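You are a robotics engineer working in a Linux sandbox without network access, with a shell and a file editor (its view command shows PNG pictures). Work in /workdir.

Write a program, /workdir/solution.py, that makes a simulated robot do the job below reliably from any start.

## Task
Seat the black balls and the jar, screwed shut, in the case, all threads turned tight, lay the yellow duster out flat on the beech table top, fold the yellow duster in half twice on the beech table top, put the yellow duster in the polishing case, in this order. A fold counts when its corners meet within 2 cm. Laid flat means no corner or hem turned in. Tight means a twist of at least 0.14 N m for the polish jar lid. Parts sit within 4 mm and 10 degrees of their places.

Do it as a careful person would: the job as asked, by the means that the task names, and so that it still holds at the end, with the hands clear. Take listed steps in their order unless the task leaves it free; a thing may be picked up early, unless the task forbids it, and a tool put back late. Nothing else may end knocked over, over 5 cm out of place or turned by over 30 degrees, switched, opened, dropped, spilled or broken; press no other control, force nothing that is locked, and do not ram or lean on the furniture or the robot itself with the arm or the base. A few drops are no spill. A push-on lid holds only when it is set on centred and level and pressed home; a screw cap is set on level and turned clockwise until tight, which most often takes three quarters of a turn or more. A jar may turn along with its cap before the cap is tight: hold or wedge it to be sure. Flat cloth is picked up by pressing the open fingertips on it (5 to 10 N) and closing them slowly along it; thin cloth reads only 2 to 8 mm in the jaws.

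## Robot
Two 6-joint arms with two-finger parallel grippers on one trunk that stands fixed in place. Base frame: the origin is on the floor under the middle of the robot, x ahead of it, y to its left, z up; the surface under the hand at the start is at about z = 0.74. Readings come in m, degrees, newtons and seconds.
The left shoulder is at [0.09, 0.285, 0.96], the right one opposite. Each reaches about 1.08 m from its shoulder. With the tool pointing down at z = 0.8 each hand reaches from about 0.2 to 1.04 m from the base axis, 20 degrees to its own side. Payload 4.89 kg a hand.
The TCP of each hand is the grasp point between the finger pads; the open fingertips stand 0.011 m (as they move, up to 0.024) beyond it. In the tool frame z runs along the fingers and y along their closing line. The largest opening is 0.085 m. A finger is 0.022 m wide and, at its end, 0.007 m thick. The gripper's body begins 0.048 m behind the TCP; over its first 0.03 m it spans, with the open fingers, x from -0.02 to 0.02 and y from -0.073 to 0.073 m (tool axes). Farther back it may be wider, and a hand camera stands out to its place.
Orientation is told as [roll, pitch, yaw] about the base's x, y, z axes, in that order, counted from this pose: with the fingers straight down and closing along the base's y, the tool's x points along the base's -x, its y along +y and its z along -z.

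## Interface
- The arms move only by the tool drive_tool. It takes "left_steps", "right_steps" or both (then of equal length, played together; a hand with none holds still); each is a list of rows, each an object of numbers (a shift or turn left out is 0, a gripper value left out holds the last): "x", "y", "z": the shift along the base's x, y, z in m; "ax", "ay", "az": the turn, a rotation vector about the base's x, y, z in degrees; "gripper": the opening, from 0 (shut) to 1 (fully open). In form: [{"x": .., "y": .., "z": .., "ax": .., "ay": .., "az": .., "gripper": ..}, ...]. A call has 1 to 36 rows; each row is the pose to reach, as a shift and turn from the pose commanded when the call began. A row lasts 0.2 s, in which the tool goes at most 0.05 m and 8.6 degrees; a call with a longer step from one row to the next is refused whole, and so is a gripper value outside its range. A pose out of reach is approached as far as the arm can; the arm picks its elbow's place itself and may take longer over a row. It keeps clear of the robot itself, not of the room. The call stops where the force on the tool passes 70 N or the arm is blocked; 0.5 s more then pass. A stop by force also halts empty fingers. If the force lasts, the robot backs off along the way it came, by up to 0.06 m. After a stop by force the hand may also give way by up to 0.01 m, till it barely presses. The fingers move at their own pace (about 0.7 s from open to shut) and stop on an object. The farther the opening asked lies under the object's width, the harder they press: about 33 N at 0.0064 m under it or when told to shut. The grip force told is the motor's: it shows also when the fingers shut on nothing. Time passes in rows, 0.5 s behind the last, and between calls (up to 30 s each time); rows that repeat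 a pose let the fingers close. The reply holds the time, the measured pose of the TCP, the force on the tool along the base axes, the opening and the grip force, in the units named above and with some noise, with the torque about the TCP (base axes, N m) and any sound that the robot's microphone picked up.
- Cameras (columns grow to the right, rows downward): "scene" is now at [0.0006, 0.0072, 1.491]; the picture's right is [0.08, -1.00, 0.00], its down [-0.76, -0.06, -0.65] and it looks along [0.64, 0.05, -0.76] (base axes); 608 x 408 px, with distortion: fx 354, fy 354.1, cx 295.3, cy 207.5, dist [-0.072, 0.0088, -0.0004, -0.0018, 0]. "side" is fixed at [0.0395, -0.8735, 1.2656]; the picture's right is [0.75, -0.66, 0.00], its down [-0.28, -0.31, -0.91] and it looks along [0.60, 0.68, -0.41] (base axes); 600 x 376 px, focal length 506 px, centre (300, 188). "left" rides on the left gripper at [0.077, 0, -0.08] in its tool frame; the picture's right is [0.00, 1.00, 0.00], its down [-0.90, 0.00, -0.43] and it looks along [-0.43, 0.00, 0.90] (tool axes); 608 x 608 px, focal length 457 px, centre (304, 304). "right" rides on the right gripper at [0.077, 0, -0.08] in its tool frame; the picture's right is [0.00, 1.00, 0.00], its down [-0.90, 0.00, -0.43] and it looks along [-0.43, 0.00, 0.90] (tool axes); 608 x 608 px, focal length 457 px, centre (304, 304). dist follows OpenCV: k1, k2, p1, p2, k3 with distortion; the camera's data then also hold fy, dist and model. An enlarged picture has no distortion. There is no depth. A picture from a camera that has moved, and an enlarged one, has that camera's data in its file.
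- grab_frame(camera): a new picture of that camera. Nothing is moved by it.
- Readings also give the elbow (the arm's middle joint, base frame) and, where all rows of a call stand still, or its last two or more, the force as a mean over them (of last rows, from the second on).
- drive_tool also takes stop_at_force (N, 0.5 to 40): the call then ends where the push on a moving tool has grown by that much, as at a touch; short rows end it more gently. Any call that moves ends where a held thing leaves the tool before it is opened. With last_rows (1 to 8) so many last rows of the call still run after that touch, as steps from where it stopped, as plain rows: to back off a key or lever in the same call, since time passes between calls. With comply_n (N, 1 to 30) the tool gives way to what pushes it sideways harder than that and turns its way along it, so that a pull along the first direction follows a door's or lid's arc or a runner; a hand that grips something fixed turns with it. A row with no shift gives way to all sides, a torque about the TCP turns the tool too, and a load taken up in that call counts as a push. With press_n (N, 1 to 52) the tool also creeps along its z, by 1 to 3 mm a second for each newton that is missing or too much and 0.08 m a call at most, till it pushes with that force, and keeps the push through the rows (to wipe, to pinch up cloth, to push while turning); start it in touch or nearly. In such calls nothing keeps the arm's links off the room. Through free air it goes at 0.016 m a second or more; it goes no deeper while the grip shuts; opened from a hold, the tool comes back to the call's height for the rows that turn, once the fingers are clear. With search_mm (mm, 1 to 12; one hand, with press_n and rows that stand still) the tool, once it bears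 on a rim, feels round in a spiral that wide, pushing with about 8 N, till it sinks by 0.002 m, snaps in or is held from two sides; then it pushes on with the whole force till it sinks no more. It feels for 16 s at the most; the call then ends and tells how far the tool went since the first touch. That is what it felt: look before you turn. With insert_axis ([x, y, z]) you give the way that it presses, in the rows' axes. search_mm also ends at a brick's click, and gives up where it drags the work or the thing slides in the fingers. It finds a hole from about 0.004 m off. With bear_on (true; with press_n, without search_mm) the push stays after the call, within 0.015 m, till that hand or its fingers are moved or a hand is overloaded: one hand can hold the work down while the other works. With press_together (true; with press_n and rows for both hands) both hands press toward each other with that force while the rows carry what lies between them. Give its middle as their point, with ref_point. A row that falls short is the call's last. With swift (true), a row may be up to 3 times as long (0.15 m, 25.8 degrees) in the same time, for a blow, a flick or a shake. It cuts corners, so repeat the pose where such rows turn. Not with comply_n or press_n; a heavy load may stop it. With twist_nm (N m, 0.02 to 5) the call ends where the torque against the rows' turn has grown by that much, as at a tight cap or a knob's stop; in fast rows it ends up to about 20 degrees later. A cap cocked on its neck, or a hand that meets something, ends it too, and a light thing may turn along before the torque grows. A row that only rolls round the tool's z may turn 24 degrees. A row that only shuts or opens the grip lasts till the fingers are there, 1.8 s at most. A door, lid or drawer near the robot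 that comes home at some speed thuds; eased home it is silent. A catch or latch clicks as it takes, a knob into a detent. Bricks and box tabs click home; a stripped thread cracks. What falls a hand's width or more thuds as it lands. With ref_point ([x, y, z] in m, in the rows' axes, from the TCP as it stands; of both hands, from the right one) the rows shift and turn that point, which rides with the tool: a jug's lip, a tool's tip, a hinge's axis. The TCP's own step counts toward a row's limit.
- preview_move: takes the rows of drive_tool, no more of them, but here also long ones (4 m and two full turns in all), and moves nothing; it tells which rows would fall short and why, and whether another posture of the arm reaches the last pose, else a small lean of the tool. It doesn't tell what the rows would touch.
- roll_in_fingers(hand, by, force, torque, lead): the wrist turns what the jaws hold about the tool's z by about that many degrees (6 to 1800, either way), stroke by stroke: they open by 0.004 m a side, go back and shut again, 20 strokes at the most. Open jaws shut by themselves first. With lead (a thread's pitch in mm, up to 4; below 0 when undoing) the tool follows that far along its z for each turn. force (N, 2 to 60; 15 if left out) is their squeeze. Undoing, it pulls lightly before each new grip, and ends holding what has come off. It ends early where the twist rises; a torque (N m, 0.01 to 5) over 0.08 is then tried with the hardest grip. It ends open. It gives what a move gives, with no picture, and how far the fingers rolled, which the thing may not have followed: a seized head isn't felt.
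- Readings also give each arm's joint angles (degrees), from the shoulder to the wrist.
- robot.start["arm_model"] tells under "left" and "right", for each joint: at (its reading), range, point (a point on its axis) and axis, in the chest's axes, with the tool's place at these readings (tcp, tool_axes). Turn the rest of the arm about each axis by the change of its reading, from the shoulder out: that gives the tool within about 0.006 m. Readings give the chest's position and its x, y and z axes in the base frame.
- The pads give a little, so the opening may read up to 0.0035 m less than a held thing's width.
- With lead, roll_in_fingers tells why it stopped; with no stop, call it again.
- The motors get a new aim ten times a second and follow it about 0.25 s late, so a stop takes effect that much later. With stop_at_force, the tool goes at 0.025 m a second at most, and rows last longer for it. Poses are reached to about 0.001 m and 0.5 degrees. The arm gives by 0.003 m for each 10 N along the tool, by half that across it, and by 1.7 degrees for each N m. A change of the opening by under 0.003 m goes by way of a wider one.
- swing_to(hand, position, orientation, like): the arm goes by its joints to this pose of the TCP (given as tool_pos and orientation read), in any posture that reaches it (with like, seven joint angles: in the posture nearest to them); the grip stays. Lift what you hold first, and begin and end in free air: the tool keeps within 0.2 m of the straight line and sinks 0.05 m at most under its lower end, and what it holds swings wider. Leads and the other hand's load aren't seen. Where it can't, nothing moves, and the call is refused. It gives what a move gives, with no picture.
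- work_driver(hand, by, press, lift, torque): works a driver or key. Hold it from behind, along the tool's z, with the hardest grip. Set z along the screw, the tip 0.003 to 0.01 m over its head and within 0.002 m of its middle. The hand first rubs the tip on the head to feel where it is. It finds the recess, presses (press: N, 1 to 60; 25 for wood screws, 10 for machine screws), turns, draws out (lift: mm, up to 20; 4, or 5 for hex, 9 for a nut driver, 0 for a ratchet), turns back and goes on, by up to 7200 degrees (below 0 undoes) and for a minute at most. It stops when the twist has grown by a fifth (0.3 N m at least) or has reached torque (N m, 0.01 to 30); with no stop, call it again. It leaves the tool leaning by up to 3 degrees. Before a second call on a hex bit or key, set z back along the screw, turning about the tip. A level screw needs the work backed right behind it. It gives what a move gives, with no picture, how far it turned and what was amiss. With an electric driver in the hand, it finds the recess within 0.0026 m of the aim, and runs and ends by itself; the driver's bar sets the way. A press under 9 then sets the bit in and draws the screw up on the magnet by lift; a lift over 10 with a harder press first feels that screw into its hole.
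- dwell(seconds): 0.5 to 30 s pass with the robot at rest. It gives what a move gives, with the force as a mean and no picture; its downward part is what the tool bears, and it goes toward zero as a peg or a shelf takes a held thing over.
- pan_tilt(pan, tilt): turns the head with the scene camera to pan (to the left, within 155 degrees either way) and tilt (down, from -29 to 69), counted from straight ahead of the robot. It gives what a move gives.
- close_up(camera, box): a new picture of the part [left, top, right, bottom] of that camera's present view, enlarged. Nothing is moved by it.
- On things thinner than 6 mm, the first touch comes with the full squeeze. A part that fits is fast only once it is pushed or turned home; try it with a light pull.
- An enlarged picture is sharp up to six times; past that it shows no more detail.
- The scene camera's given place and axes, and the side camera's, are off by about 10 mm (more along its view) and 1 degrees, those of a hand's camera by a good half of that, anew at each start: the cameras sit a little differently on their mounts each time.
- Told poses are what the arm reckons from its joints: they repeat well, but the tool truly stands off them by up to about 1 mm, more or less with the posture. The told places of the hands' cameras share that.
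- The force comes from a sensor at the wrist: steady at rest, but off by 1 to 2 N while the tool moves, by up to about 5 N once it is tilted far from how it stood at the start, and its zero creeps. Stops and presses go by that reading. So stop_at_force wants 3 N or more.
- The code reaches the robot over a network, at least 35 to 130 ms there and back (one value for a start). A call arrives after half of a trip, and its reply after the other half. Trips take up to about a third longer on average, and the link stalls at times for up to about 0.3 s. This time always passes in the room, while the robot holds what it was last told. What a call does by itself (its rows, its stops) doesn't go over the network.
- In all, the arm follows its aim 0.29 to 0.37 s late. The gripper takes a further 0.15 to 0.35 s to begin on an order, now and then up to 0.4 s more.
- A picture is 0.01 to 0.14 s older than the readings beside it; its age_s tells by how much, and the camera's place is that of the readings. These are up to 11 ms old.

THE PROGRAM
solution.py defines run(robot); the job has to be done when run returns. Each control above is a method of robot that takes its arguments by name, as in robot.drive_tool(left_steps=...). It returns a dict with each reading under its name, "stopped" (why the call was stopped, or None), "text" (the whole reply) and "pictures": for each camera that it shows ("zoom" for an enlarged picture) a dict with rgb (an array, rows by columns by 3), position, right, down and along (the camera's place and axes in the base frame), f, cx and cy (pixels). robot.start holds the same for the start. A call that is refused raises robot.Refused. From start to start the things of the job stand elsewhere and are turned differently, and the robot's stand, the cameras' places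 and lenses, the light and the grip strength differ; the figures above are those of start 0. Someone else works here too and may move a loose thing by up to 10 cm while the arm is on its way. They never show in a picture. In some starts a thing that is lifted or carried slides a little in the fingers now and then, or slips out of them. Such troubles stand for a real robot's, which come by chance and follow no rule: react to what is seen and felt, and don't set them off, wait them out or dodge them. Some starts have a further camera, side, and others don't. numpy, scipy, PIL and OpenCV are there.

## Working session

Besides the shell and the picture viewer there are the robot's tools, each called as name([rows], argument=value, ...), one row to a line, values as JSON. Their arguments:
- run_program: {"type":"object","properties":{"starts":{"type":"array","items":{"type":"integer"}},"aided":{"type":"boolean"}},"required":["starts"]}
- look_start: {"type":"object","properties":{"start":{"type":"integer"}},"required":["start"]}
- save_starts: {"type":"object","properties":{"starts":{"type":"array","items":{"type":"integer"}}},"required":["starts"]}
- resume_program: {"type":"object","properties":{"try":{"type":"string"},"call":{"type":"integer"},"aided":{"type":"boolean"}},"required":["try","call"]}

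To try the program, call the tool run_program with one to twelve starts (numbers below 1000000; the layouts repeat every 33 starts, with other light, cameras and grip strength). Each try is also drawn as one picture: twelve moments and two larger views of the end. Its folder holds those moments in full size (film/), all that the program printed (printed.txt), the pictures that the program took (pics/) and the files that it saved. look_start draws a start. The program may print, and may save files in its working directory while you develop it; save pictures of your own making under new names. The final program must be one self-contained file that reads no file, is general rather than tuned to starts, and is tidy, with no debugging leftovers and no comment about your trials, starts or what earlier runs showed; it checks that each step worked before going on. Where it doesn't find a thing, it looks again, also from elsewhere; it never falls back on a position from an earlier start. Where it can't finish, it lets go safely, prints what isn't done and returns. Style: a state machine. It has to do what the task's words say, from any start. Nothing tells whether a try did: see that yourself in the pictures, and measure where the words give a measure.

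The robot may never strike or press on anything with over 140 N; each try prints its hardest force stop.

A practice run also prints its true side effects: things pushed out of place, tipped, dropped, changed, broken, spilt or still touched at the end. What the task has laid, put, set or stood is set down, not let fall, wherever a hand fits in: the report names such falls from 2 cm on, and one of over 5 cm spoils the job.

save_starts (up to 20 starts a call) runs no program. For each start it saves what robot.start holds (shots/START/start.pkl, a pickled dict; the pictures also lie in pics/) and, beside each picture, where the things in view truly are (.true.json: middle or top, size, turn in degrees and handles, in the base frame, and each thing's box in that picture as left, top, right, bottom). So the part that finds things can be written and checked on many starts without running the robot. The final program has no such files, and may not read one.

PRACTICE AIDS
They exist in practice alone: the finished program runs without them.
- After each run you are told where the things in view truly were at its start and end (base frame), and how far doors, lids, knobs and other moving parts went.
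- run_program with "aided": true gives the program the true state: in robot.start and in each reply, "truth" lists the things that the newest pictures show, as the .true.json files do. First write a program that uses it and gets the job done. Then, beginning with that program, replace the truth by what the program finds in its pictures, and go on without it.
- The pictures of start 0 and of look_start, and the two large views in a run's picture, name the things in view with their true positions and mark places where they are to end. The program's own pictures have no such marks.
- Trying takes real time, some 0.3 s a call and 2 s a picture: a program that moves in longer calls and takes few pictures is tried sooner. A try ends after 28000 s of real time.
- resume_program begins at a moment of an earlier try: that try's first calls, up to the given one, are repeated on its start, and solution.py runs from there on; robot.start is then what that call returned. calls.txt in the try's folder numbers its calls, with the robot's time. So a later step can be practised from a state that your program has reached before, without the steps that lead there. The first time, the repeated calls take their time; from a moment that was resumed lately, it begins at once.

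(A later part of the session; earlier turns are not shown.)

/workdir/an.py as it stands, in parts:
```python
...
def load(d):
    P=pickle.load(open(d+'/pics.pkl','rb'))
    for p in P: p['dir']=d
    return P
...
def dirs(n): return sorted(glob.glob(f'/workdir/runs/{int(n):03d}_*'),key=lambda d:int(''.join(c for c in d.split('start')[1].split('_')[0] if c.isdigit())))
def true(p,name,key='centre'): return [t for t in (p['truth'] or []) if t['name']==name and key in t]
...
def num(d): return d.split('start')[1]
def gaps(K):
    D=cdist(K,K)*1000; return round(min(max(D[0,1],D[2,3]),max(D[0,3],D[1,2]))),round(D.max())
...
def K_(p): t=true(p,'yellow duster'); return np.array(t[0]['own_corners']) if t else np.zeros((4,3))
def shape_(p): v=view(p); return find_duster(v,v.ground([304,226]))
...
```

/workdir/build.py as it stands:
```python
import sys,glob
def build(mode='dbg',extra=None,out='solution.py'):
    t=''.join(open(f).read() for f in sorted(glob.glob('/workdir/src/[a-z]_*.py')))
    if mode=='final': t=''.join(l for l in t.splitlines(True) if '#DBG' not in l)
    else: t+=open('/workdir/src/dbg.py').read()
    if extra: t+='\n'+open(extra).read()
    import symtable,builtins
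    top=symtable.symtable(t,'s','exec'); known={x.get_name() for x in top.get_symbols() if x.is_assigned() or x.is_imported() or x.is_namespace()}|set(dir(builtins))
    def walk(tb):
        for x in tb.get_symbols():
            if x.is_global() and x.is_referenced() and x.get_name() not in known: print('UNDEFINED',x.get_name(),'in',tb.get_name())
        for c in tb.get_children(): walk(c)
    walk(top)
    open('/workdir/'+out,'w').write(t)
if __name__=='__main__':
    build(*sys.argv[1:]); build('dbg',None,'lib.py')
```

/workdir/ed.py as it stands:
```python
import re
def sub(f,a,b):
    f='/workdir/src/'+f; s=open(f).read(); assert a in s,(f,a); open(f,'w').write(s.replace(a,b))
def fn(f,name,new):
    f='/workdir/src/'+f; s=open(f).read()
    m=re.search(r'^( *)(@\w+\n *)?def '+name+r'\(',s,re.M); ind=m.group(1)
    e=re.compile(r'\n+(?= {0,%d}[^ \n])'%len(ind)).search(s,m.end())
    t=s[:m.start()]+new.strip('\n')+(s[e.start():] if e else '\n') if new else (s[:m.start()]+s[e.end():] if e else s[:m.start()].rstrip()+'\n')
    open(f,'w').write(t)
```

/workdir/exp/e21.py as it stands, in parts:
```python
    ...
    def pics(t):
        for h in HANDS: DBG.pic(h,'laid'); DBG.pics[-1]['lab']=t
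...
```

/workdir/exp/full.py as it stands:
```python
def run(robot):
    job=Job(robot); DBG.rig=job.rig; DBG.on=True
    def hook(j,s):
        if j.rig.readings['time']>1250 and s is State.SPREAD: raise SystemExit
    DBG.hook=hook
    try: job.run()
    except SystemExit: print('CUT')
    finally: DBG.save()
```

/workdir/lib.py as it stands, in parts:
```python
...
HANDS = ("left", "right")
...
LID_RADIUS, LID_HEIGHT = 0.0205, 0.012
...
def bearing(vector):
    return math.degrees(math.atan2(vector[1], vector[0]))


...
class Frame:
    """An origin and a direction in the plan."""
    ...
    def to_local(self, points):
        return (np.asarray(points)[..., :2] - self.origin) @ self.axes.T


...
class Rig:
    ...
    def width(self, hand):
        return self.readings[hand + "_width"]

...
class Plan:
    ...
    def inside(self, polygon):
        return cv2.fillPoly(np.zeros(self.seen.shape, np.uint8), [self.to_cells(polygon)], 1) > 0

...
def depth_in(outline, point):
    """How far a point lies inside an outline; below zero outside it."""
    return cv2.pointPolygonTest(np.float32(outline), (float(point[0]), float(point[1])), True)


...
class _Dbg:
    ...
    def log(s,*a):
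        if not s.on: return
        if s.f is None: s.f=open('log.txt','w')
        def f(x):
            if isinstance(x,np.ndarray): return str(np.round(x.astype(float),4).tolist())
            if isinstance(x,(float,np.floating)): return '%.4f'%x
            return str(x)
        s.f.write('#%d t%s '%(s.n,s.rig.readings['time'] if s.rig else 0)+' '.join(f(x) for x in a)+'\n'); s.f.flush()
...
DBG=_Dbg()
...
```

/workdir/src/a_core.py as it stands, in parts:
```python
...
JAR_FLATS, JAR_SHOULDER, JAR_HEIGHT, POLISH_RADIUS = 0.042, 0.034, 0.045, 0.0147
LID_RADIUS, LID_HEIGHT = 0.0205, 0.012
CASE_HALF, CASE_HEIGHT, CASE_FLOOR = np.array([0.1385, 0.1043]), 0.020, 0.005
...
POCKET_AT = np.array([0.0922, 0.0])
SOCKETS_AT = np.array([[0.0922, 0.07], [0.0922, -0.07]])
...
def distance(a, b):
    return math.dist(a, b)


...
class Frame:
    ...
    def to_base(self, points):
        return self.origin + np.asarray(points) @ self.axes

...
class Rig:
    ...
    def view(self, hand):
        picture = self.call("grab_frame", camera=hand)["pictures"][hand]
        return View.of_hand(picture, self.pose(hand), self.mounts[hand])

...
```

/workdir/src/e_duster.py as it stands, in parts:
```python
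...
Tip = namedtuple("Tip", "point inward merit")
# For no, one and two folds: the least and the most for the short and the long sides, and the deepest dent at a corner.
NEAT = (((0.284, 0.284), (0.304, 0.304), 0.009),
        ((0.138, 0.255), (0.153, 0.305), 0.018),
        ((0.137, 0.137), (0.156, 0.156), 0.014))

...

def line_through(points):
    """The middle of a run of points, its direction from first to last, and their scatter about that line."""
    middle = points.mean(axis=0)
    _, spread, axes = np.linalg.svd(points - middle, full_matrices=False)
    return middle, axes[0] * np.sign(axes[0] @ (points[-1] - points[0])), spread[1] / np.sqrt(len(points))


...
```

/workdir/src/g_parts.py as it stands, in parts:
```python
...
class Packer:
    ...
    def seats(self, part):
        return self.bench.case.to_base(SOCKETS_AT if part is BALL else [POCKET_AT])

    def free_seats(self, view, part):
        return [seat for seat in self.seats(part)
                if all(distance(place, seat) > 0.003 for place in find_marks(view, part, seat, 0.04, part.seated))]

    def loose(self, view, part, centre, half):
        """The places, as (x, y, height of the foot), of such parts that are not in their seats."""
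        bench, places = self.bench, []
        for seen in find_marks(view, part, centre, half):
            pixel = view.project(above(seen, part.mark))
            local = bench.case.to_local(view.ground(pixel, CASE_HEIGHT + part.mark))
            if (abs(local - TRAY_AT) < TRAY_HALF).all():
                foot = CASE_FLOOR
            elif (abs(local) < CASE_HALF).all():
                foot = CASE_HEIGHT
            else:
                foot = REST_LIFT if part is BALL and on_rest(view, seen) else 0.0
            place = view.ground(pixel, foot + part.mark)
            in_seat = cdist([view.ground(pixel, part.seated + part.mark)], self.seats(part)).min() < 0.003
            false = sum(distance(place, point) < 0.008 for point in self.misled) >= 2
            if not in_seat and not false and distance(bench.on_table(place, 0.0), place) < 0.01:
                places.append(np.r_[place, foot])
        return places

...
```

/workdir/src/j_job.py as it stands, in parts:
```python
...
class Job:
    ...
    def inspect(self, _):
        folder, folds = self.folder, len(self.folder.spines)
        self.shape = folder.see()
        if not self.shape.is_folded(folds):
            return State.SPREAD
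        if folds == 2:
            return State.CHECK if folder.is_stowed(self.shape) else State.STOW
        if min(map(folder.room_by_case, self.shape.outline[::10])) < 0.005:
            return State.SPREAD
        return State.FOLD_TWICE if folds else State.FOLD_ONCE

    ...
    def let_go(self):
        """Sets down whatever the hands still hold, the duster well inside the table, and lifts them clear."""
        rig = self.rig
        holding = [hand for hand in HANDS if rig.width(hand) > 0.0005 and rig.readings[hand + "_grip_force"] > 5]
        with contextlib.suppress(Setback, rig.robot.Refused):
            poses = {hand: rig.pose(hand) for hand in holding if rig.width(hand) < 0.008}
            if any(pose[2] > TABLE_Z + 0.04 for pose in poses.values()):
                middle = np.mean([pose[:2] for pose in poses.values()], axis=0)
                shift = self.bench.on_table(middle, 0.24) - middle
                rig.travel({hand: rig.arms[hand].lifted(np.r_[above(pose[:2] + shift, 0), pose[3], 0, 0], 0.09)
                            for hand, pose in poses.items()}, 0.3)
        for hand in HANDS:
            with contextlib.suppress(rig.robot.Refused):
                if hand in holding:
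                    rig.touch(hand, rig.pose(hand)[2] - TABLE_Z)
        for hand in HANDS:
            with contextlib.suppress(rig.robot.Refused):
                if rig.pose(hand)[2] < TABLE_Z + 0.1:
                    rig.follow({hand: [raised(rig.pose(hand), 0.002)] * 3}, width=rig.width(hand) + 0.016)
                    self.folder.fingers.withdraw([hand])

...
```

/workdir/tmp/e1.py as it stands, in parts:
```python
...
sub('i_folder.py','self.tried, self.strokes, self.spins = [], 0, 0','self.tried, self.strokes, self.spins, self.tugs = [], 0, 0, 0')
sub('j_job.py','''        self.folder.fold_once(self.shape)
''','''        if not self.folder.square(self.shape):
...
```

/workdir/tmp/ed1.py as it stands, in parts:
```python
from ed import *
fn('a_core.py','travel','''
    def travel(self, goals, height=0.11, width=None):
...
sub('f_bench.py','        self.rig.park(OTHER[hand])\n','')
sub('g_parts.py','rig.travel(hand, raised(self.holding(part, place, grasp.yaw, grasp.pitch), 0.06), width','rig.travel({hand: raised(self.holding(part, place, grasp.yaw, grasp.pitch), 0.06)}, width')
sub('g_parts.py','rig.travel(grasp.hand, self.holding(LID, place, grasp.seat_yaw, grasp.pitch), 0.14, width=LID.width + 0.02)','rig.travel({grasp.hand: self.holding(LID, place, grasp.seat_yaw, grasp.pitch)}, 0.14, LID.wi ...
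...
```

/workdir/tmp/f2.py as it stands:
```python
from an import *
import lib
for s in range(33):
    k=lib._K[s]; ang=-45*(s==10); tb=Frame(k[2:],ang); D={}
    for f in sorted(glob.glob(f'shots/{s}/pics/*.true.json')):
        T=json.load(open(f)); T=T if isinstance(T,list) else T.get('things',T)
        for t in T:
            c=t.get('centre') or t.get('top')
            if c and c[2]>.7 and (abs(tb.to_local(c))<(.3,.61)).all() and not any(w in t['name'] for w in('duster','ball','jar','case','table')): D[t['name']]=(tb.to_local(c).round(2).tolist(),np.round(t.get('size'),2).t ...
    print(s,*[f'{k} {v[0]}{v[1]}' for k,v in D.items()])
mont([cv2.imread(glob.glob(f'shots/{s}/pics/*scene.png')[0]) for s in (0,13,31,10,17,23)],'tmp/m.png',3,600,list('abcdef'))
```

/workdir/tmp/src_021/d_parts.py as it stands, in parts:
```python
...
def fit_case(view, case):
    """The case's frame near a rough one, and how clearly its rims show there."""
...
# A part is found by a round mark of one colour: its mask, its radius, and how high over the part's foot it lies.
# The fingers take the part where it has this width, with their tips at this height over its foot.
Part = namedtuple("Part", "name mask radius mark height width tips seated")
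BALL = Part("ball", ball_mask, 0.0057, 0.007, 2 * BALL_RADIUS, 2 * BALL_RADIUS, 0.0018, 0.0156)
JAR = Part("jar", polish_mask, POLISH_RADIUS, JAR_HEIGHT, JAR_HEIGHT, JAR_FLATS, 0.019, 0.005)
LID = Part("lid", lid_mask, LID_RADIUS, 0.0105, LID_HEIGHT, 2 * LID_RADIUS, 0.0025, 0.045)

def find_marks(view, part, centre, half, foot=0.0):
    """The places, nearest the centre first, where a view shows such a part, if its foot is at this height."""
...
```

View /workdir/tmp/m2.png

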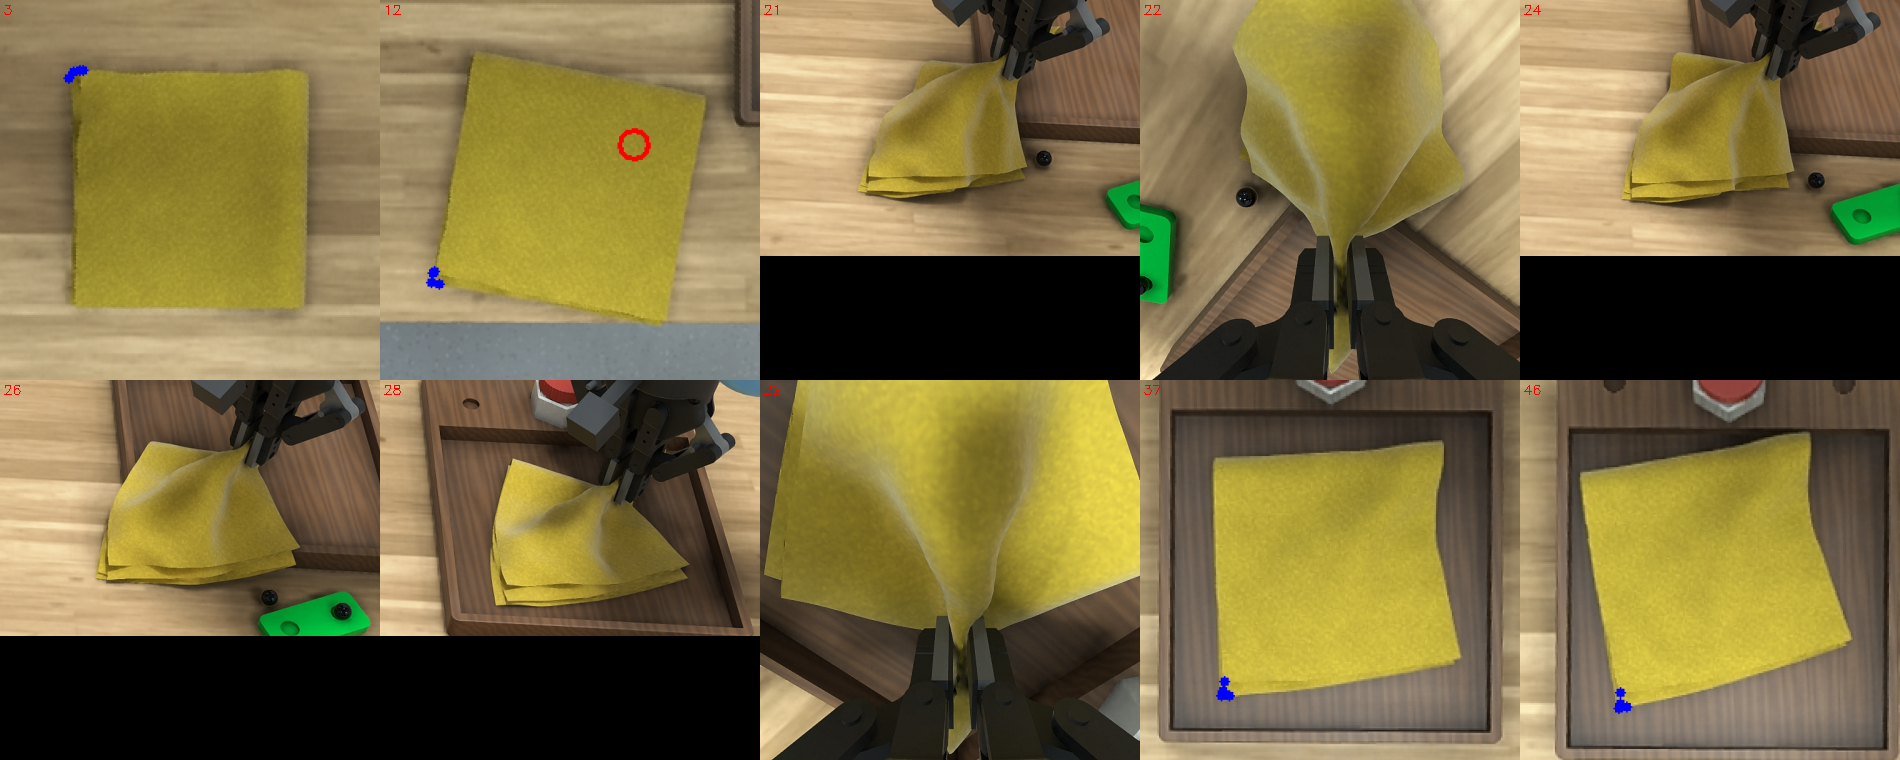

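```bash
cd /workdir && cat > tmp/e2.py <<'E'
from ed import *
sub('e_duster.py','''# For no, one and two folds: the least and the most for the short and the long sides, and the deepest dent at a corner.
NEAT = (((0.284, 0.284), (0.304, 0.304), 0.009),
        ((0.138, 0.255), (0.153, 0.305), 0.018),
        ((0.137, 0.137), (0.156, 0.156), 0.014))''','''# For no, one and two folds: the least and the most for the short and the long sides, then the deepest dent
# at the cloth's own corners and the deepest that an upper layer's edge may lie inside the outline near them.
NEAT = (((0.284, 0.284), (0.304, 0.304), 0.009, math.inf),
        ((0.138, 0.255), (0.153, 0.303), 0.016, 0.0135),
        ((0.128, 0.137), (0.156, 0.158), 0.0075, 0.0135))''')
fn('e_duster.py','is_folded','''
    def inner_edges(self):
        """The points inside the outline at which the edge of an upper layer throws its line of shadow."""
        plan = self.plan
        light = np.log(plan.rgb[..., :2].sum(axis=-1, dtype=np.float32) + 16)
        lines = np.max([cv2.filter2D(light, -1, line_filter(angle)) for angle in range(0, 180, 15)], axis=0)
        return plan.points[(lines > 0.055) & ndimage.binary_erosion(plan.inside(self.outline), iterations=4)]

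    def is_folded(self, spines):
        """Whether this is the duster laid flat and then neatly halved, with a spine toward each of these bearings."""
        if not 0.85 < self.cover * 2 ** len(spines) < 1.2:
            return False
        corners = self.corners()
        sides = np.sort(np.linalg.norm(corners - np.roll(corners, 1, axis=0), axis=1))
        own = sorted(corners, key=sum(map(heading, spines), np.zeros(2)).dot)[:4 >> len(spines)]
        dent = max(-depth_in(self.outline, corner) for corner in own)
        edges = self.inner_edges()
        step = max((depth_in(corners, point) for point in edges[cdist(edges, own).min(axis=1) < 0.06]), default=0.0)
        DBG.note(sides=sides, dent=dent, step=step)  #DBG
        least, most, *deepest = NEAT[len(spines)]
        return (sides[::2] > least).all() and (np.r_[sides[1::2], dent, step] < np.r_[most, deepest]).all()
''')
sub('e_duster.py','''def line_through(''','''def line_filter(angle):
    """A filter that tells by how much a thin line at this angle is darker than its sides."""
    along, across = Frame((0, 0), angle).to_local(np.mgrid[-10:11, -10:11].T).T
    weight = np.exp(-along ** 2 / 50 - across ** 2 / 3)
    kernel = weight * (across ** 2 - np.average(across ** 2, weights=weight))
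    return np.float32(kernel / kernel[kernel > 0].sum())


def line_through(''')
sub('j_job.py','self.shape.is_folded(folds)','self.shape.is_folded(folder.spines)')
sub('j_job.py','''        holding = [hand for hand in HANDS if rig.width(hand) > 0.0005 and rig.readings[hand + "_grip_force"] > 5]''','''        holding = [hand for hand in HANDS if rig.width(hand) > 0.0005
                   and (rig.width(hand) < 0.01 or rig.readings[hand + "_grip_force"] > 5)]''')
sub('j_job.py','if rig.width(hand) < 0.008}','if rig.width(hand) < 0.01}')
sub('d_parts.py','LID_RADIUS, 0.0105, LID_HEIGHT, 2 * LID_RADIUS, 0.0025, 0.045)','LID_RADIUS, 0.0105, LID_HEIGHT, 2 * LID_RADIUS, 0.0025, 0.045)')
E
python3 - < tmp/e2.py; python3 build.py dbg exp/full.py
cat > tmp/g7.py <<'E'
from an import *
rows=[]
for n in map(int,os.environ['N'].split()):
  for d in dirs(n):
    if not os.path.exists(d+'/pics.pkl'): continue
    for p in load(d):
        if p['tag']=='duster' and p['folds'] and p['truth'] and K_(p).any():
            s=shape_(p); K=K_(p); f=p['folds']; a=bearing(s.centre-(np.median(K[:,:2],0) if f==2 else K[:,:2].mean(0))); DBG.seen={}
            ok=s.is_folded([a] if f==1 else [a-45,a+45]); g=gaps(K)[f-1]; D=DBG.seen
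            if D and (not ok or g>17): rows.append((f,int(ok),g,gaps(K[:,:2])[f-1],num(d),p['n'],(D['sides']*1000).round().astype(int).tolist(),round(D['dent']*1000),round(D['step']*1000),'S'*bool(K[:,2].min()>.744)+'O'*bool(K[:,2].min()<.738)))
for r in sorted(rows): print(*r)
E
N="43 44 45 46 47" python3 - < tmp/g7.py
sed -i "s/np.round(t.get('size'),2).tolist() if s<3 else ''/''/; /^mont/d" tmp/f2.py; python3 - < tmp/f2.py | tr '\n' ';'
```

```text
1 0 18 16 105 332 [145, 147, 295, 304] 11 9 
1 0 19 17 133 314 [145, 148, 293, 296] 7 15 
1 0 19 17 133 329 [145, 148, 284, 291] 7 15 O
1 0 19 19 139 364 [146, 148, 295, 299] 5 14 
1 0 19 19 139 379 [144, 149, 290, 295] 5 14 O
1 0 23 14 102 329 [146, 147, 288, 289] 10 14 O
1 0 41 41 137 454 [142, 150, 299, 304] 8 14 
1 1 18 11 105 449 [147, 147, 294, 295] 6 8 
1 1 19 14 105 347 [144, 147, 273, 287] 10 10 O
1 1 19 16 122 356 [146, 148, 295, 300] 11 7 
1 1 19 19 137 593 [145, 146, 282, 295] 8 0 O
1 1 20 10 161 344 [144, 148, 286, 289] 9 4 O
1 1 20 20 137 577 [147, 147, 294, 303] 6 0 
1 1 21 6 135 283 [145, 148, 288, 292] 5 0 O
1 1 21 11 161 329 [147, 147, 293, 294] 6 0 
1 1 22 13 102 313 [147, 148, 295, 296] 4 13 
1 1 29 13 137 258 [147, 148, 289, 293] 12 7 O
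1 1 36 15 122 365 [145, 149, 286, 297] 10 6 O
1 1 37 11 105 464 [145, 148, 278, 291] 10 9 O
1 1 41 40 137 470 [147, 148, 277, 287] 10 0 O
2 0 14 9 78 120 [128, 132, 150, 151] 8 12 
2 0 16 16 112 305 [139, 146, 153, 155] 4 15 S
2 0 16 16 116 368 [143, 145, 151, 153] 3 14 S
2 0 18 18 124 405 [148, 150, 155, 156] 9 18 S
2 0 23 23 135 336 [146, 149, 149, 151] 11 14 S
2 0 23 23 137 640 [147, 148, 150, 152] 5 19 S
2 0 26 23 78 33 [142, 145, 150, 160] 2 17 
2 0 26 24 142 391 [142, 147, 148, 160] 3 21 S
2 0 26 24 78 91 [137, 143, 149, 162] 6 19 
2 0 27 23 78 42 [145, 146, 149, 161] 2 16 
2 0 27 23 78 71 [144, 146, 147, 164] 5 16 
2 0 28 23 78 62 [141, 146, 146, 163] 4 17 
2 0 32 32 105 507 [145, 145, 149, 152] 3 16 S
2 0 33 33 133 376 [142, 148, 154, 156] 10 15 S
2 0 34 33 144 430 [146, 148, 153, 156] 6 27 S
2 0 41 41 137 482 [138, 153, 154, 157] 8 13 
2 0 47 47 137 305 [148, 150, 151, 158] 9 33 S
2 0 112 110 139 444 [141, 145, 151, 153] 9 0 S
2 0 112 112 139 391 [144, 146, 150, 150] 0 43 
2 0 119 119 139 404 [145, 147, 148, 152] 2 37 
2 1 18 13 102 354 [147, 147, 150, 152] 2 10 
2 1 18 14 102 341 [146, 147, 149, 150] 3 9 
2 1 18 17 122 390 [146, 148, 149, 150] 6 5 
2 1 19 15 102 372 [146, 148, 149, 152] 3 10 S
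2 1 19 19 137 618 [146, 148, 149, 150] 4 11 
2 1 20 16 142 363 [145, 148, 149, 150] 3 10 
2 1 20 20 122 377 [147, 148, 148, 150] 6 0 
2 1 21 17 142 351 [146, 148, 148, 148] 3 10 
2 1 21 21 133 341 [144, 145, 148, 153] 5 4 
2 1 21 21 137 605 [146, 147, 147, 150] 4 11 
2 1 22 22 133 354 [143, 147, 148, 149] 6 5 
2 1 31 31 100 314 [143, 148, 150, 150] 7 5 S
2 1 31 31 105 489 [145, 147, 147, 151] 2 7 
2 1 37 37 105 476 [144, 147, 148, 150] 1 10 
0 light switch rocker [0.29, 0.47];1 light switch rocker [0.29, 0.47];2;3;4;5;6;7;8;9;10;11;12;13;14;15;16;17;18;19 light switch rocker [0.29, 0.47];20;21;22;23;24;25;26;27;28;29 light switch rocker [0.29, 0.47];30;31;32;
```

```bash
cd /workdir && sed -i "s/'ball',/'black','light',/" tmp/f2.py; python3 - < tmp/f2.py | tr '\n' ';' | sed 's/ball rest//g'
cat > tmp/e3.py <<'E'
from ed import *
sub('d_parts.py','''# The fingers take the part where it has this width, with their tips at this height over its foot.
Part = namedtuple("Part", "name mask radius mark height width tips seated")''','''# The fingers take the part where it has this width, with their tips at this height over its foot.
# Seated, its foot is at this height and its mark shows within this play of the seat.
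Part = namedtuple("Part", "name mask radius mark height width tips seated play")''')
sub('d_parts.py','0.0018, 0.0156)','0.0018, 0.0156, 0.003)')
sub('d_parts.py','0.019, 0.005)','0.019, 0.005, 0.0035)')
sub('d_parts.py','0.0025, 0.045)','0.0025, 0.045, 0.006)')
fn('g_parts.py','free_seats','''
    def free_seats(self, view, part):
        foot = part.seated - THREAD_DEPTH * (part is LID)
        return [seat for seat in self.seats(part)
                if all(distance(place, seat) > part.play for place in find_marks(view, part, seat, 0.04, foot))]
''')
sub('g_parts.py','self.seats(part)).min() < 0.003','self.seats(part)).min() < part.play')
sub('a_core.py','LID_RADIUS, LID_HEIGHT = 0.0205, 0.012','LID_RADIUS, LID_HEIGHT, THREAD_DEPTH = 0.0205, 0.012, 0.005')
E
python3 - < tmp/e3.py; python3 build.py dbg exp/full.py
cat > tmp/g8.py <<'E'
from an import *
R={'jar':[],'lid':[],'ball':[]}
for n in map(int,os.environ['N'].split()):
  for d in dirs(n):
    if not os.path.exists(d+'/pics.pkl'): continue
    k=0
    for p in load(d):
        if p['tag']=='case' and k<9:
            k+=1; v=view(p); t=true(p,'polishing case')
            if not t: continue
            case,cl=fit_case(v,Frame(t[0]['centre'][:2],t[0]['yaw']+90))
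            for part,seats in((JAR,[POCKET_AT]),(LID,[POCKET_AT]),(BALL,SOCKETS_AT)):
                for s in case.to_base(seats):
                    m=find_marks(v,part,s,.04,part.seated-THREAD_DEPTH*(part is LID))
                    if m: R[part.name].append((round(1000*distance(m[0],s),1),num(d)))
for k,v in R.items(): print(k,len(v),sorted(v)[len(v)//2],sorted(v)[-8:])
E
N="44" python3 - < tmp/g8.py
```

```text
0  [-0.23, -0.4];1  [-0.24, -0.34];2  [-0.23, -0.4];3  [-0.23, -0.4];4  [-0.23, -0.4];5  [-0.23, -0.4];6  [-0.23, -0.4];7  [-0.23, -0.4];8  [-0.23, -0.4];9  [-0.23, -0.4];10  [-0.23, -0.4];11  [-0.23, -0.4];12  [-0.22, -0.34];13  [-0.25, -0.43];14  [-0.23, -0.4];15  [-0.23, -0.4];16  [-0.23, -0.4];17  [-0.23, -0.4];18  [-0.23, -0.4];19  [-0.23, -0.4];20  [-0.23, -0.4];21  [-0.23, -0.4];22  [-0.23, -0.4];23  [-0.23, -0.4];24  [-0.23, -0.4];25  [-0.23, -0.4];26  [-0.23, -0.4];27  [-0.23, -0.4];28  [-0.23, -0.4];29  [-0.23, -0.4];30  [-0.23, -0.4];31  [-0.23, -0.4];32  [-0.23, -0.4];jar 25 (0.5, '142') [(0.6, '137'), (0.6, '144'), (0.6, '161'), (0.7, '144'), (0.7, '163'), (0.9, '163'), (1.0, '163'), (2.7, '156')]
lid 27 (0.2, '139') [(0.3, '137'), (0.4, '152'), (0.4, '161'), (0.4, '161'), (0.5, '152'), (0.5, '152'), (0.9, '163'), (1.0, '163')]
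ball 179 (0.7, '147') [(1.2, '152'), (1.2, '152'), (1.2, '161'), (1.7, '161'), (1.8, '161'), (2.6, '156'), (2.6, '156'), (3.1, '156')]
```

```bash
cd /workdir && python3 - <<'E'
from ed import *
sub('d_parts.py','0.0156, 0.003)','0.0156, 0.0045)')
E
python3 build.py dbg exp/full.py; cp -r src old/src_0215
```

```text
(no output)
```

run_program(starts=[165,167,169,171,173,175,178,182,185,189,193,196], aided=true)

```text
start 165: the program ran to its end; ended at 1420 s after 655 calls; force stops 0; side effects: none; picture: runs/048_start165/film.png
truly, at the start (base frame, m): polish jar middle [0.613, -0.04, 0.763], turned 111.0 degrees; black ball middle [0.483, -0.158, 0.746], turned -74.0 degrees; polish jar lid middle [0.529, -0.025, 0.746], turned -83.0 degrees; yellow duster middle [0.62, 0.368, 0.761], its own corners [[0.603, 0.38, 0.742], [0.622, 0.272, 0.741], [0.582, 0.434, 0.767], [0.62, 0.468, 0.741]], 19% lying open; beech table top top [0.743, 0.08, 0.74], turned 90.0 degrees; polishing case top [0.679, -0.235, 0.745], turned -90.0 degrees; ball rest middle [0.517, -0.318, 0.744], turned 0.0 degrees; polishing case middle [0.713, -0.235, 0.75], turned -90.0 degrees; light switch rocker middle [1.034, 0.55, 1.143], turned to 7.0 degrees (shut -7.0, open 7.0)
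truly, at the end (base frame, m): polish jar middle [0.806, -0.235, 0.767], turned 88.0 degrees; black ball middle [0.806, -0.305, 0.762], turned -159.0 degrees; black ball middle [0.806, -0.165, 0.762], turned -89.0 degrees; polish jar lid middle [0.806, -0.235, 0.788], turned 168.0 degrees; yellow duster middle [0.682, -0.234, 0.75], its own corners [[0.603, -0.172, 0.746], [0.611, -0.163, 0.747], [0.604, -0.165, 0.746], [0.62, -0.17, 0.755]], 25% lying open; beech table top top [0.743, 0.08, 0.74], turned 90.0 degrees; polishing case top [0.68, -0.235, 0.745], turned -90.0 degrees; polishing case middle [0.714, -0.235, 0.75], turned -90.0 degrees
truly, parts that move: light switch rocker turns from -7 (shut) to 7 (open) degrees: 7 at the start, 7 to 7 on the way, 7 at the end
Setback in seating the jar: the jar is no longer where it was seen
Setback in seating the jar: the jar slid in the fingers
Setback in laying the duster flat: stopped in row 11 (left hand): the held thing left the tool; the commanded pose is now the measured one
Setback in laying the duster flat: the fingers have no hold of the duster
Setback in laying the duster flat: the fingers have no hold of the duster
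CUT

start 167: the program ran to its end; ended at 1457 s after 647 calls; force stops 0; side effects: none; picture: runs/048_start167/film.png
truly, at the start (base frame, m): polish jar middle [0.652, 0.035, 0.763], turned -136.0 degrees; black ball middle [0.548, -0.361, 0.746], turned 118.0 degrees; black ball middle [0.534, -0.095, 0.746], turned 177.0 degrees; polish jar lid middle [0.577, -0.165, 0.746], turned -103.0 degrees; yellow duster middle [0.786, 0.46, 0.76], its own corners [[0.779, 0.459, 0.741], [0.811, 0.339, 0.751], [0.754, 0.451, 0.801], [0.797, 0.587, 0.741]], 24% lying open; beech table top top [0.793, 0.13, 0.74], turned 90.0 degrees; polishing case top [0.729, -0.185, 0.745], turned -90.0 degrees; ball rest middle [0.567, -0.268, 0.744], turned 0.0 degrees; polishing case middle [0.763, -0.185, 0.75], turned -90.0 degrees
truly, at the end (base frame, m): polish jar middle [0.855, -0.185, 0.767], turned 148.0 degrees; black ball middle [0.856, -0.115, 0.762], turned 133.0 degrees; black ball middle [0.856, -0.256, 0.762], turned 162.0 degrees; polish jar lid middle [0.855, -0.185, 0.788], turned 171.0 degrees; yellow duster middle [0.725, -0.19, 0.75], its own corners [[0.643, -0.135, 0.746], [0.652, -0.132, 0.747], [0.656, -0.128, 0.748], [0.651, -0.122, 0.746]], 26% lying open; beech table top top [0.793, 0.13, 0.74], turned 90.0 degrees; polishing case top [0.729, -0.185, 0.745], turned -90.0 degrees; polishing case middle [0.763, -0.185, 0.75], turned -90.0 degrees
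truly, parts that move: light switch rocker turns from -7 (shut) to 7 (open) degrees: 7 at the start, 7 to 7 on the way, 7 at the end
Setback in seating the jar: stopped in row 12 (right hand): the held thing left the tool; the commanded pose is now the measured one
Setback in laying the duster flat: the fingers have no hold of the duster
Setback in laying the duster flat: the fingers have no hold of the duster
Setback in the first fold: stopped in row 7 (left hand): the held thing left the tool; the commanded pose is now the measured one
Setback in laying the duster flat: the fingers have no hold of the duster
Setback in laying the duster flat: the fingers have no hold of the duster
CUT

start 169: the program ran to its end; ended at 1271 s after 581 calls; force stops 0; side effects: none; picture: runs/048_start169/film.png
truly, at the start (base frame, m): polish jar middle [0.598, -0.414, 0.763], turned -132.0 degrees; black ball middle [0.524, -0.089, 0.746], turned 78.0 degrees; black ball middle [0.668, -0.42, 0.746], turned 67.0 degrees; polish jar lid middle [0.566, -0.218, 0.746], turned -69.0 degrees; yellow duster middle [0.774, 0.408, 0.76], its own corners [[0.772, 0.415, 0.741], [0.726, 0.313, 0.741], [0.751, 0.429, 0.785], [0.846, 0.535, 0.741]], 23% lying open; beech table top top [0.793, 0.08, 0.74], turned 90.0 degrees; polishing case top [0.729, -0.235, 0.745], turned -90.0 degrees; ball rest middle [0.567, -0.318, 0.744], turned 0.0 degrees; polishing case middle [0.763, -0.235, 0.75], turned -90.0 degrees
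truly, at the end (base frame, m): polish jar middle [0.856, -0.234, 0.767], turned -91.0 degrees; polish jar lid middle [0.856, -0.234, 0.788], turned -146.0 degrees; yellow duster middle [0.61, 0.174, 0.75], its own corners [[0.613, 0.192, 0.749], [0.655, 0.245, 0.743], [0.64, 0.259, 0.741], [0.599, 0.205, 0.741]], 24% lying open; beech table top top [0.793, 0.08, 0.74], turned 90.0 degrees; polishing case top [0.73, -0.236, 0.745], turned -89.0 degrees; ball rest middle [0.567, -0.318, 0.744], turned 0.0 degrees
truly, parts that move: light switch rocker turns from -7 (shut) to 7 (open) degrees: 7 at the start, 7 to 7 on the way, 7 at the end
Setback in laying the duster flat: the fingers have no hold of the duster
Setback in laying the duster flat: the fingers have no hold of the duster
Setback in laying the duster flat: the fingers have no hold of the duster
Setback in laying the duster flat: the fingers have no hold of the duster
Setback in laying the duster flat: the fingers have no hold of the duster
Setback in laying the duster flat: the fingers have no hold of the duster
Setback in laying the duster flat: the fingers have no hold of the duster
CUT

start 171: the program ran to its end; ended at 1297 s after 575 calls; force stops 0; side effects: none; picture: runs/048_start171/film.png
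truly, at the start (base frame, m): polish jar middle [0.471, -0.128, 0.763], turned -101.0 degrees; black ball middle [0.476, -0.289, 0.746], turned 142.0 degrees; black ball middle [0.468, -0.212, 0.746], turned -122.0 degrees; polish jar lid middle [0.5, -0.565, 0.746], turned 164.0 degrees; yellow duster middle [0.647, 0.259, 0.761], its own corners [[0.683, 0.241, 0.741], [0.658, 0.166, 0.741], [0.585, 0.265, 0.764], [0.681, 0.401, 0.741]], 23% lying open; beech table top top [0.693, -0.02, 0.74], turned 90.0 degrees; polishing case top [0.629, -0.335, 0.745], turned -90.0 degrees; polishing case middle [0.663, -0.335, 0.75], turned -90.0 degrees; ball rest middle [0.467, -0.418, 0.744], turned 0.0 degrees
truly, at the end (base frame, m): polish jar middle [0.757, -0.333, 0.767], turned -153.0 degrees; black ball middle [0.758, -0.263, 0.762], turned 137.0 degrees; black ball middle [0.756, -0.403, 0.762], turned -130.0 degrees; polish jar lid middle [0.757, -0.333, 0.788], turned 108.0 degrees; yellow duster middle [0.587, 0.053, 0.742], its own corners [[0.426, 0.188, 0.741], [0.461, -0.104, 0.742], [0.739, -0.085, 0.741], [0.721, 0.204, 0.741]], 96% lying open; beech table top top [0.693, -0.02, 0.74], turned 90.0 degrees; polishing case top [0.631, -0.332, 0.745], turned -91.0 degrees; ball rest middle [0.467, -0.418, 0.744], turned 0.0 degrees; polishing case middle [0.665, -0.333, 0.75], turned -91.0 degrees
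Setback in laying the duster flat: the fingers have no hold of the duster
Setback in laying the duster flat: the fingers have no hold of the duster
CUT

start 173: the program ran to its end; ended at 743 s after 332 calls; force stops 0; side effects: none; picture: runs/048_start173/film.png
truly, at the start (base frame, m): polish jar middle [0.677, -0.093, 0.763], turned -7.0 degrees; black ball middle [0.662, -0.535, 0.746], turned -171.0 degrees; black ball middle [0.652, 0.005, 0.746], turned -167.0 degrees; polish jar lid middle [0.631, -0.274, 0.746], turned -70.0 degrees; yellow duster middle [0.831, 0.384, 0.757], its own corners [[0.848, 0.395, 0.74], [0.814, 0.295, 0.741], [0.789, 0.41, 0.747], [0.83, 0.508, 0.741]], 21% lying open; beech table top top [0.843, 0.03, 0.74], turned 90.0 degrees; polishing case top [0.779, -0.285, 0.745], turned -90.0 degrees; ball rest middle [0.617, -0.368, 0.744], turned 0.0 degrees; polishing case middle [0.813, -0.285, 0.75], turned -90.0 degrees
truly, at the end (base frame, m): polish jar middle [0.907, -0.284, 0.767], turned -32.0 degrees; black ball middle [0.907, -0.214, 0.762], turned -91.0 degrees; polish jar lid middle [0.907, -0.284, 0.788], turned -149.0 degrees; yellow duster middle [0.779, -0.286, 0.751], its own corners [[0.702, -0.227, 0.748], [0.699, -0.227, 0.747], [0.696, -0.226, 0.746], [0.707, -0.223, 0.749]], 24% lying open; beech table top top [0.843, 0.03, 0.74], turned 90.0 degrees; polishing case top [0.781, -0.284, 0.745], turned -90.0 degrees; ball rest middle [0.617, -0.368, 0.744], turned 0.0 degrees
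truly, parts that move: light switch rocker turns from -7 (shut) to 7 (open) degrees: 7 at the start, 7 to 7 on the way, 7 at the end
The job is done.

start 175: the program ran to its end; ended at 1279 s after 545 calls; force stops 0; side effects: none; picture: runs/048_start175/film.png
truly, at the start (base frame, m): polish jar middle [0.475, -0.491, 0.763], turned -69.0 degrees; black ball middle [0.233, -0.771, 0.746], turned -24.0 degrees; black ball middle [0.163, -0.674, 0.746], turned -86.0 degrees; polish jar lid middle [0.335, -0.531, 0.746], turned -160.0 degrees; yellow duster middle [0.912, -0.26, 0.757], its own corners [[0.917, -0.239, 0.741], [0.84, -0.313, 0.741], [0.987, -0.338, 0.741], [0.978, -0.172, 0.741]], 29% lying open; beech table top top [0.688, -0.504, 0.74], turned 45.0 degrees; polishing case top [0.42, -0.682, 0.745], turned -135.0 degrees; ball rest middle [0.247, -0.626, 0.744], turned -45.0 degrees; polishing case middle [0.444, -0.706, 0.75], turned -135.0 degrees
truly, at the end (base frame, m): polish jar middle [0.511, -0.772, 0.767], turned -77.0 degrees; black ball middle [0.561, -0.723, 0.762], turned 25.0 degrees; black ball middle [0.462, -0.822, 0.762], turned -41.0 degrees; polish jar lid middle [0.511, -0.772, 0.788], turned 111.0 degrees; yellow duster middle [0.765, -0.346, 0.742], its own corners [[0.588, -0.232, 0.744], [0.662, -0.513, 0.741], [0.943, -0.461, 0.741], [0.864, -0.184, 0.742]], 97% lying open; beech table top top [0.688, -0.504, 0.74], turned 45.0 degrees; polishing case top [0.422, -0.683, 0.745], turned -135.0 degrees; light switch rocker middle [1.226, -0.377, 1.143], turned to 7.0 degrees (shut -7.0, open 7.0)
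truly, parts that move: light switch rocker turns from -7 (shut) to 7 (open) degrees: 7 at the start, 7 to 7 on the way, 7 at the end
CUT

start 178: the program ran to its end; ended at 1441 s after 694 calls; force stops 0; side effects: none; picture: runs/048_start178/film.png
truly, at the start (base frame, m): polish jar middle [0.72, -0.207, 0.763], turned 113.0 degrees; black ball middle [0.64, -0.527, 0.751], turned 14.0 degrees; black ball middle [0.79, -0.267, 0.746], turned -19.0 degrees; polish jar lid middle [0.77, -0.66, 0.746], turned -78.0 degrees; yellow duster middle [0.79, 0.256, 0.757], its own corners [[0.81, 0.269, 0.741], [0.827, 0.171, 0.741], [0.787, 0.3, 0.779], [0.759, 0.404, 0.744]], 24% lying open; beech table top top [0.893, -0.12, 0.74], turned 90.0 degrees; polishing case top [0.829, -0.435, 0.745], turned -90.0 degrees; ball rest middle [0.642, -0.547, 0.744], turned 4.0 degrees; polishing case middle [0.863, -0.435, 0.75], turned -90.0 degrees
truly, at the end (base frame, m): polish jar middle [0.956, -0.434, 0.767], turned 85.0 degrees; black ball middle [0.96, -0.364, 0.762], turned 42.0 degrees; polish jar lid middle [0.956, -0.434, 0.788], turned -144.0 degrees; yellow duster middle [0.824, -0.429, 0.751], its own corners [[0.765, -0.36, 0.748], [0.762, -0.361, 0.747], [0.763, -0.35, 0.746], [0.764, -0.351, 0.746]], 24% lying open; beech table top top [0.893, -0.12, 0.74], turned 90.0 degrees; polishing case top [0.83, -0.428, 0.745], turned -93.0 degrees; ball rest middle [0.641, -0.548, 0.744], turned 3.0 degrees
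truly, parts that move: light switch rocker turns from -7 (shut) to 7 (open) degrees: 7 at the start, 7 to 7 on the way, 7 at the end
Setback in seating the balls: the case's rims do not show
Setback in seating the jar: the case's rims do not show
Setback in seating the jar: stopped in row 8 (right hand): the held thing left the tool; the commanded pose is now the measured one
Setback in seating the jar: the jar is not held as it should be
Setback in screwing the jar shut: the case's rims do not show
The job is done.

start 182: the program ran to its end; ended at 1402 s after 619 calls; force stops 0; side effects: none; picture: runs/048_start182/film.png
truly, at the start (base frame, m): polish jar middle [0.478, -0.107, 0.763], turned -27.0 degrees; black ball middle [0.58, -0.449, 0.746], turned 155.0 degrees; black ball middle [0.386, -0.229, 0.746], turned -108.0 degrees; polish jar lid middle [0.432, -0.193, 0.746], turned -94.0 degrees; yellow duster middle [0.577, 0.387, 0.759], its own corners [[0.575, 0.401, 0.741], [0.506, 0.304, 0.741], [0.671, 0.345, 0.741], [0.618, 0.496, 0.741]], 28% lying open; beech table top top [0.643, 0.03, 0.74], turned 90.0 degrees; polishing case top [0.579, -0.285, 0.745], turned -90.0 degrees; polishing case middle [0.613, -0.285, 0.75], turned -90.0 degrees; ball rest middle [0.417, -0.368, 0.744], turned 0.0 degrees
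truly, at the end (base frame, m): polish jar middle [0.706, -0.286, 0.767], turned -32.0 degrees; black ball middle [0.705, -0.216, 0.762], turned 177.0 degrees; black ball middle [0.706, -0.356, 0.762], turned -130.0 degrees; polish jar lid middle [0.706, -0.286, 0.788], turned 170.0 degrees; yellow duster middle [0.541, 0.429, 0.743], its own corners [[0.473, 0.362, 0.743], [0.473, 0.359, 0.742], [0.469, 0.354, 0.741], [0.558, 0.417, 0.743]], 26% lying open; beech table top top [0.643, 0.03, 0.74], turned 90.0 degrees; polishing case top [0.58, -0.286, 0.745], turned -90.0 degrees; ball rest middle [0.417, -0.368, 0.744], turned 0.0 degrees; light switch rocker middle [0.934, 0.5, 1.143], turned to 7.0 degrees (shut -7.0, open 7.0); polishing case middle [0.614, -0.286, 0.75], turned -90.0 degrees
truly, parts that move: light switch rocker turns from -7 (shut) to 7 (open) degrees: 7 at the start, 7 to 7 on the way, 7 at the end
Setback in laying the duster flat: the fingers have no hold of the duster
Setback in laying the duster flat: the fingers have no hold of the duster
Setback in laying the duster flat: the fingers have no hold of the duster
Setback in laying the duster flat: the fingers have no hold of the duster
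CUT

start 185: the program ran to its end; ended at 1258 s after 544 calls; force stops 0; side effects: none; picture: runs/048_start185/film.png
truly, at the start (base frame, m): polish jar middle [0.673, -0.099, 0.763], turned -171.0 degrees; black ball middle [0.765, -0.329, 0.746], turned 27.0 degrees; black ball middle [0.718, 0.086, 0.746], turned -131.0 degrees; polish jar lid middle [0.673, -0.18, 0.746], turned -36.0 degrees; yellow duster middle [0.851, 0.407, 0.759], its own corners [[0.865, 0.403, 0.741], [0.836, 0.302, 0.746], [0.847, 0.419, 0.797], [0.901, 0.54, 0.741]], 24% lying open; beech table top top [0.893, 0.13, 0.74], turned 90.0 degrees; polishing case top [0.829, -0.185, 0.745], turned -90.0 degrees; ball rest middle [0.667, -0.268, 0.744], turned 0.0 degrees
truly, at the end (base frame, m): polish jar middle [0.955, -0.183, 0.767], turned 148.0 degrees; black ball middle [0.955, -0.113, 0.762], turned 90.0 degrees; black ball middle [0.955, -0.253, 0.762], turned -160.0 degrees; polish jar lid middle [0.955, -0.183, 0.788], turned -157.0 degrees; yellow duster middle [0.788, 0.126, 0.742], its own corners [[0.927, 0.274, 0.741], [0.65, 0.265, 0.741], [0.642, -0.019, 0.742], [0.932, -0.016, 0.741]], 96% lying open; beech table top top [0.893, 0.13, 0.74], turned 90.0 degrees; polishing case top [0.829, -0.184, 0.745], turned -90.0 degrees; ball rest middle [0.667, -0.268, 0.744], turned 0.0 degrees
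truly, parts that move: light switch rocker turns from -7 (shut) to 7 (open) degrees: 7 at the start, 7 to 7 on the way, 7 at the end
Setback in laying the duster flat: stopped in row 29 (left hand): the held thing left the tool; the commanded pose is now the measured one
Setback in laying the duster flat: the fingers have no hold of the duster
CUT

start 189: the program ran to its end; ended at 1270 s after 543 calls; force stops 0; side effects: none; picture: runs/048_start189/film.png
truly, at the start (base frame, m): polish jar middle [0.681, -0.256, 0.763], turned -148.0 degrees; black ball middle [0.697, -0.591, 0.746], turned -155.0 degrees; black ball middle [0.736, -0.593, 0.746], turned -167.0 degrees; polish jar lid middle [0.671, -0.35, 0.746], turned 120.0 degrees; yellow duster middle [0.85, 0.206, 0.758], its own corners [[0.878, 0.194, 0.741], [0.828, 0.102, 0.744], [0.826, 0.239, 0.787], [0.898, 0.339, 0.741]], 22% lying open; beech table top top [0.893, -0.12, 0.74], turned 90.0 degrees; polishing case top [0.829, -0.435, 0.745], turned -90.0 degrees; ball rest middle [0.667, -0.518, 0.744], turned 0.0 degrees
truly, at the end (base frame, m): polish jar middle [0.956, -0.435, 0.767], turned -152.0 degrees; black ball middle [0.956, -0.505, 0.762], turned -123.0 degrees; black ball middle [0.955, -0.365, 0.762], turned -133.0 degrees; polish jar lid middle [0.956, -0.435, 0.788], turned 33.0 degrees; yellow duster middle [0.775, -0.002, 0.744], its own corners [[0.63, 0.113, 0.741], [0.659, -0.119, 0.741], [0.884, -0.161, 0.743], [0.912, 0.122, 0.744]], 79% lying open; beech table top top [0.893, -0.12, 0.74], turned 90.0 degrees; polishing case top [0.83, -0.435, 0.745], turned -90.0 degrees
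truly, parts that move: light switch rocker turns from -7 (shut) to 7 (open) degrees: 7 at the start, 7 to 7 on the way, 7 at the end
Setback in laying the duster flat: the fingers have no hold of the duster
CUT

start 193: the program ran to its end; ended at 1300 s after 599 calls; force stops 0; side effects: none; picture: runs/048_start193/film.png
truly, at the start (base frame, m): polish jar middle [0.609, -0.231, 0.763], turned -143.0 degrees; black ball middle [0.573, -0.294, 0.746], turned -9.0 degrees; black ball middle [0.646, -0.29, 0.746], turned -27.0 degrees; polish jar lid middle [0.716, -0.499, 0.746], turned -127.0 degrees; yellow duster middle [0.823, 0.33, 0.759], its own corners [[0.824, 0.335, 0.741], [0.801, 0.231, 0.741], [0.826, 0.288, 0.773], [0.865, 0.461, 0.741]], 23% lying open; beech table top top [0.843, 0.03, 0.74], turned 90.0 degrees; polishing case top [0.779, -0.285, 0.745], turned -90.0 degrees; ball rest middle [0.617, -0.368, 0.744], turned 0.0 degrees; polishing case middle [0.813, -0.285, 0.75], turned -90.0 degrees
truly, at the end (base frame, m): polish jar middle [0.914, -0.286, 0.767], turned -152.0 degrees; black ball middle [0.914, -0.356, 0.762], turned -10.0 degrees; black ball middle [0.914, -0.216, 0.762], turned -56.0 degrees; polish jar lid middle [0.914, -0.286, 0.788], turned 172.0 degrees; yellow duster middle [0.817, 0.14, 0.743], its own corners [[0.713, 0.312, 0.741], [0.658, 0.032, 0.741], [0.927, -0.024, 0.741], [0.927, 0.207, 0.742]], 86% lying open; beech table top top [0.843, 0.03, 0.74], turned 90.0 degrees; polishing case top [0.788, -0.285, 0.745], turned -90.0 degrees; ball rest middle [0.617, -0.368, 0.744], turned 0.0 degrees
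truly, parts that move: light switch rocker turns from -7 (shut) to 7 (open) degrees: 7 at the start, 7 to 7 on the way, 7 at the end
Setback in seating the jar: the jar slid in the fingers
Setback in screwing the jar shut: the lid is not held as it should be
CUT

start 196: the program ran to its end; ended at 1285 s after 547 calls; force stops 0; side effects: none; picture: runs/048_start196/film.png
truly, at the start (base frame, m): polish jar middle [0.706, -0.131, 0.763], turned 15.0 degrees; black ball middle [0.685, -0.198, 0.746], turned -125.0 degrees; black ball middle [0.759, 0.073, 0.746], turned -46.0 degrees; polish jar lid middle [0.823, -0.358, 0.746], turned 70.0 degrees; yellow duster middle [0.896, 0.485, 0.76], its own corners [[0.929, 0.459, 0.741], [0.864, 0.374, 0.759], [0.867, 0.515, 0.79], [0.945, 0.629, 0.741]], 26% lying open; beech table top top [0.943, 0.13, 0.74], turned 90.0 degrees; polishing case top [0.879, -0.185, 0.745], turned -90.0 degrees; ball rest middle [0.717, -0.268, 0.744], turned 0.0 degrees
truly, at the end (base frame, m): polish jar middle [1.007, -0.185, 0.767], turned 28.0 degrees; black ball middle [1.007, -0.114, 0.762], turned -58.0 degrees; black ball middle [1.007, -0.255, 0.762], turned -76.0 degrees; polish jar lid middle [1.007, -0.185, 0.788], turned 0.0 degrees; yellow duster middle [0.842, 0.138, 0.742], its own corners [[0.975, -0.015, 0.742], [0.701, -0.004, 0.745], [0.702, 0.29, 0.745], [0.978, 0.26, 0.741]], 94% lying open; beech table top top [0.943, 0.13, 0.74], turned 90.0 degrees; polishing case top [0.881, -0.185, 0.745], turned -90.0 degrees
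truly, parts that move: light switch rocker turns from -7 (shut) to 7 (open) degrees: 7 at the start, 7 to 7 on the way, 7 at the end
Setback in seating the balls: the ball is not held as it should be
Setback in laying the duster flat: the fingers have no hold of the duster
CUT
```

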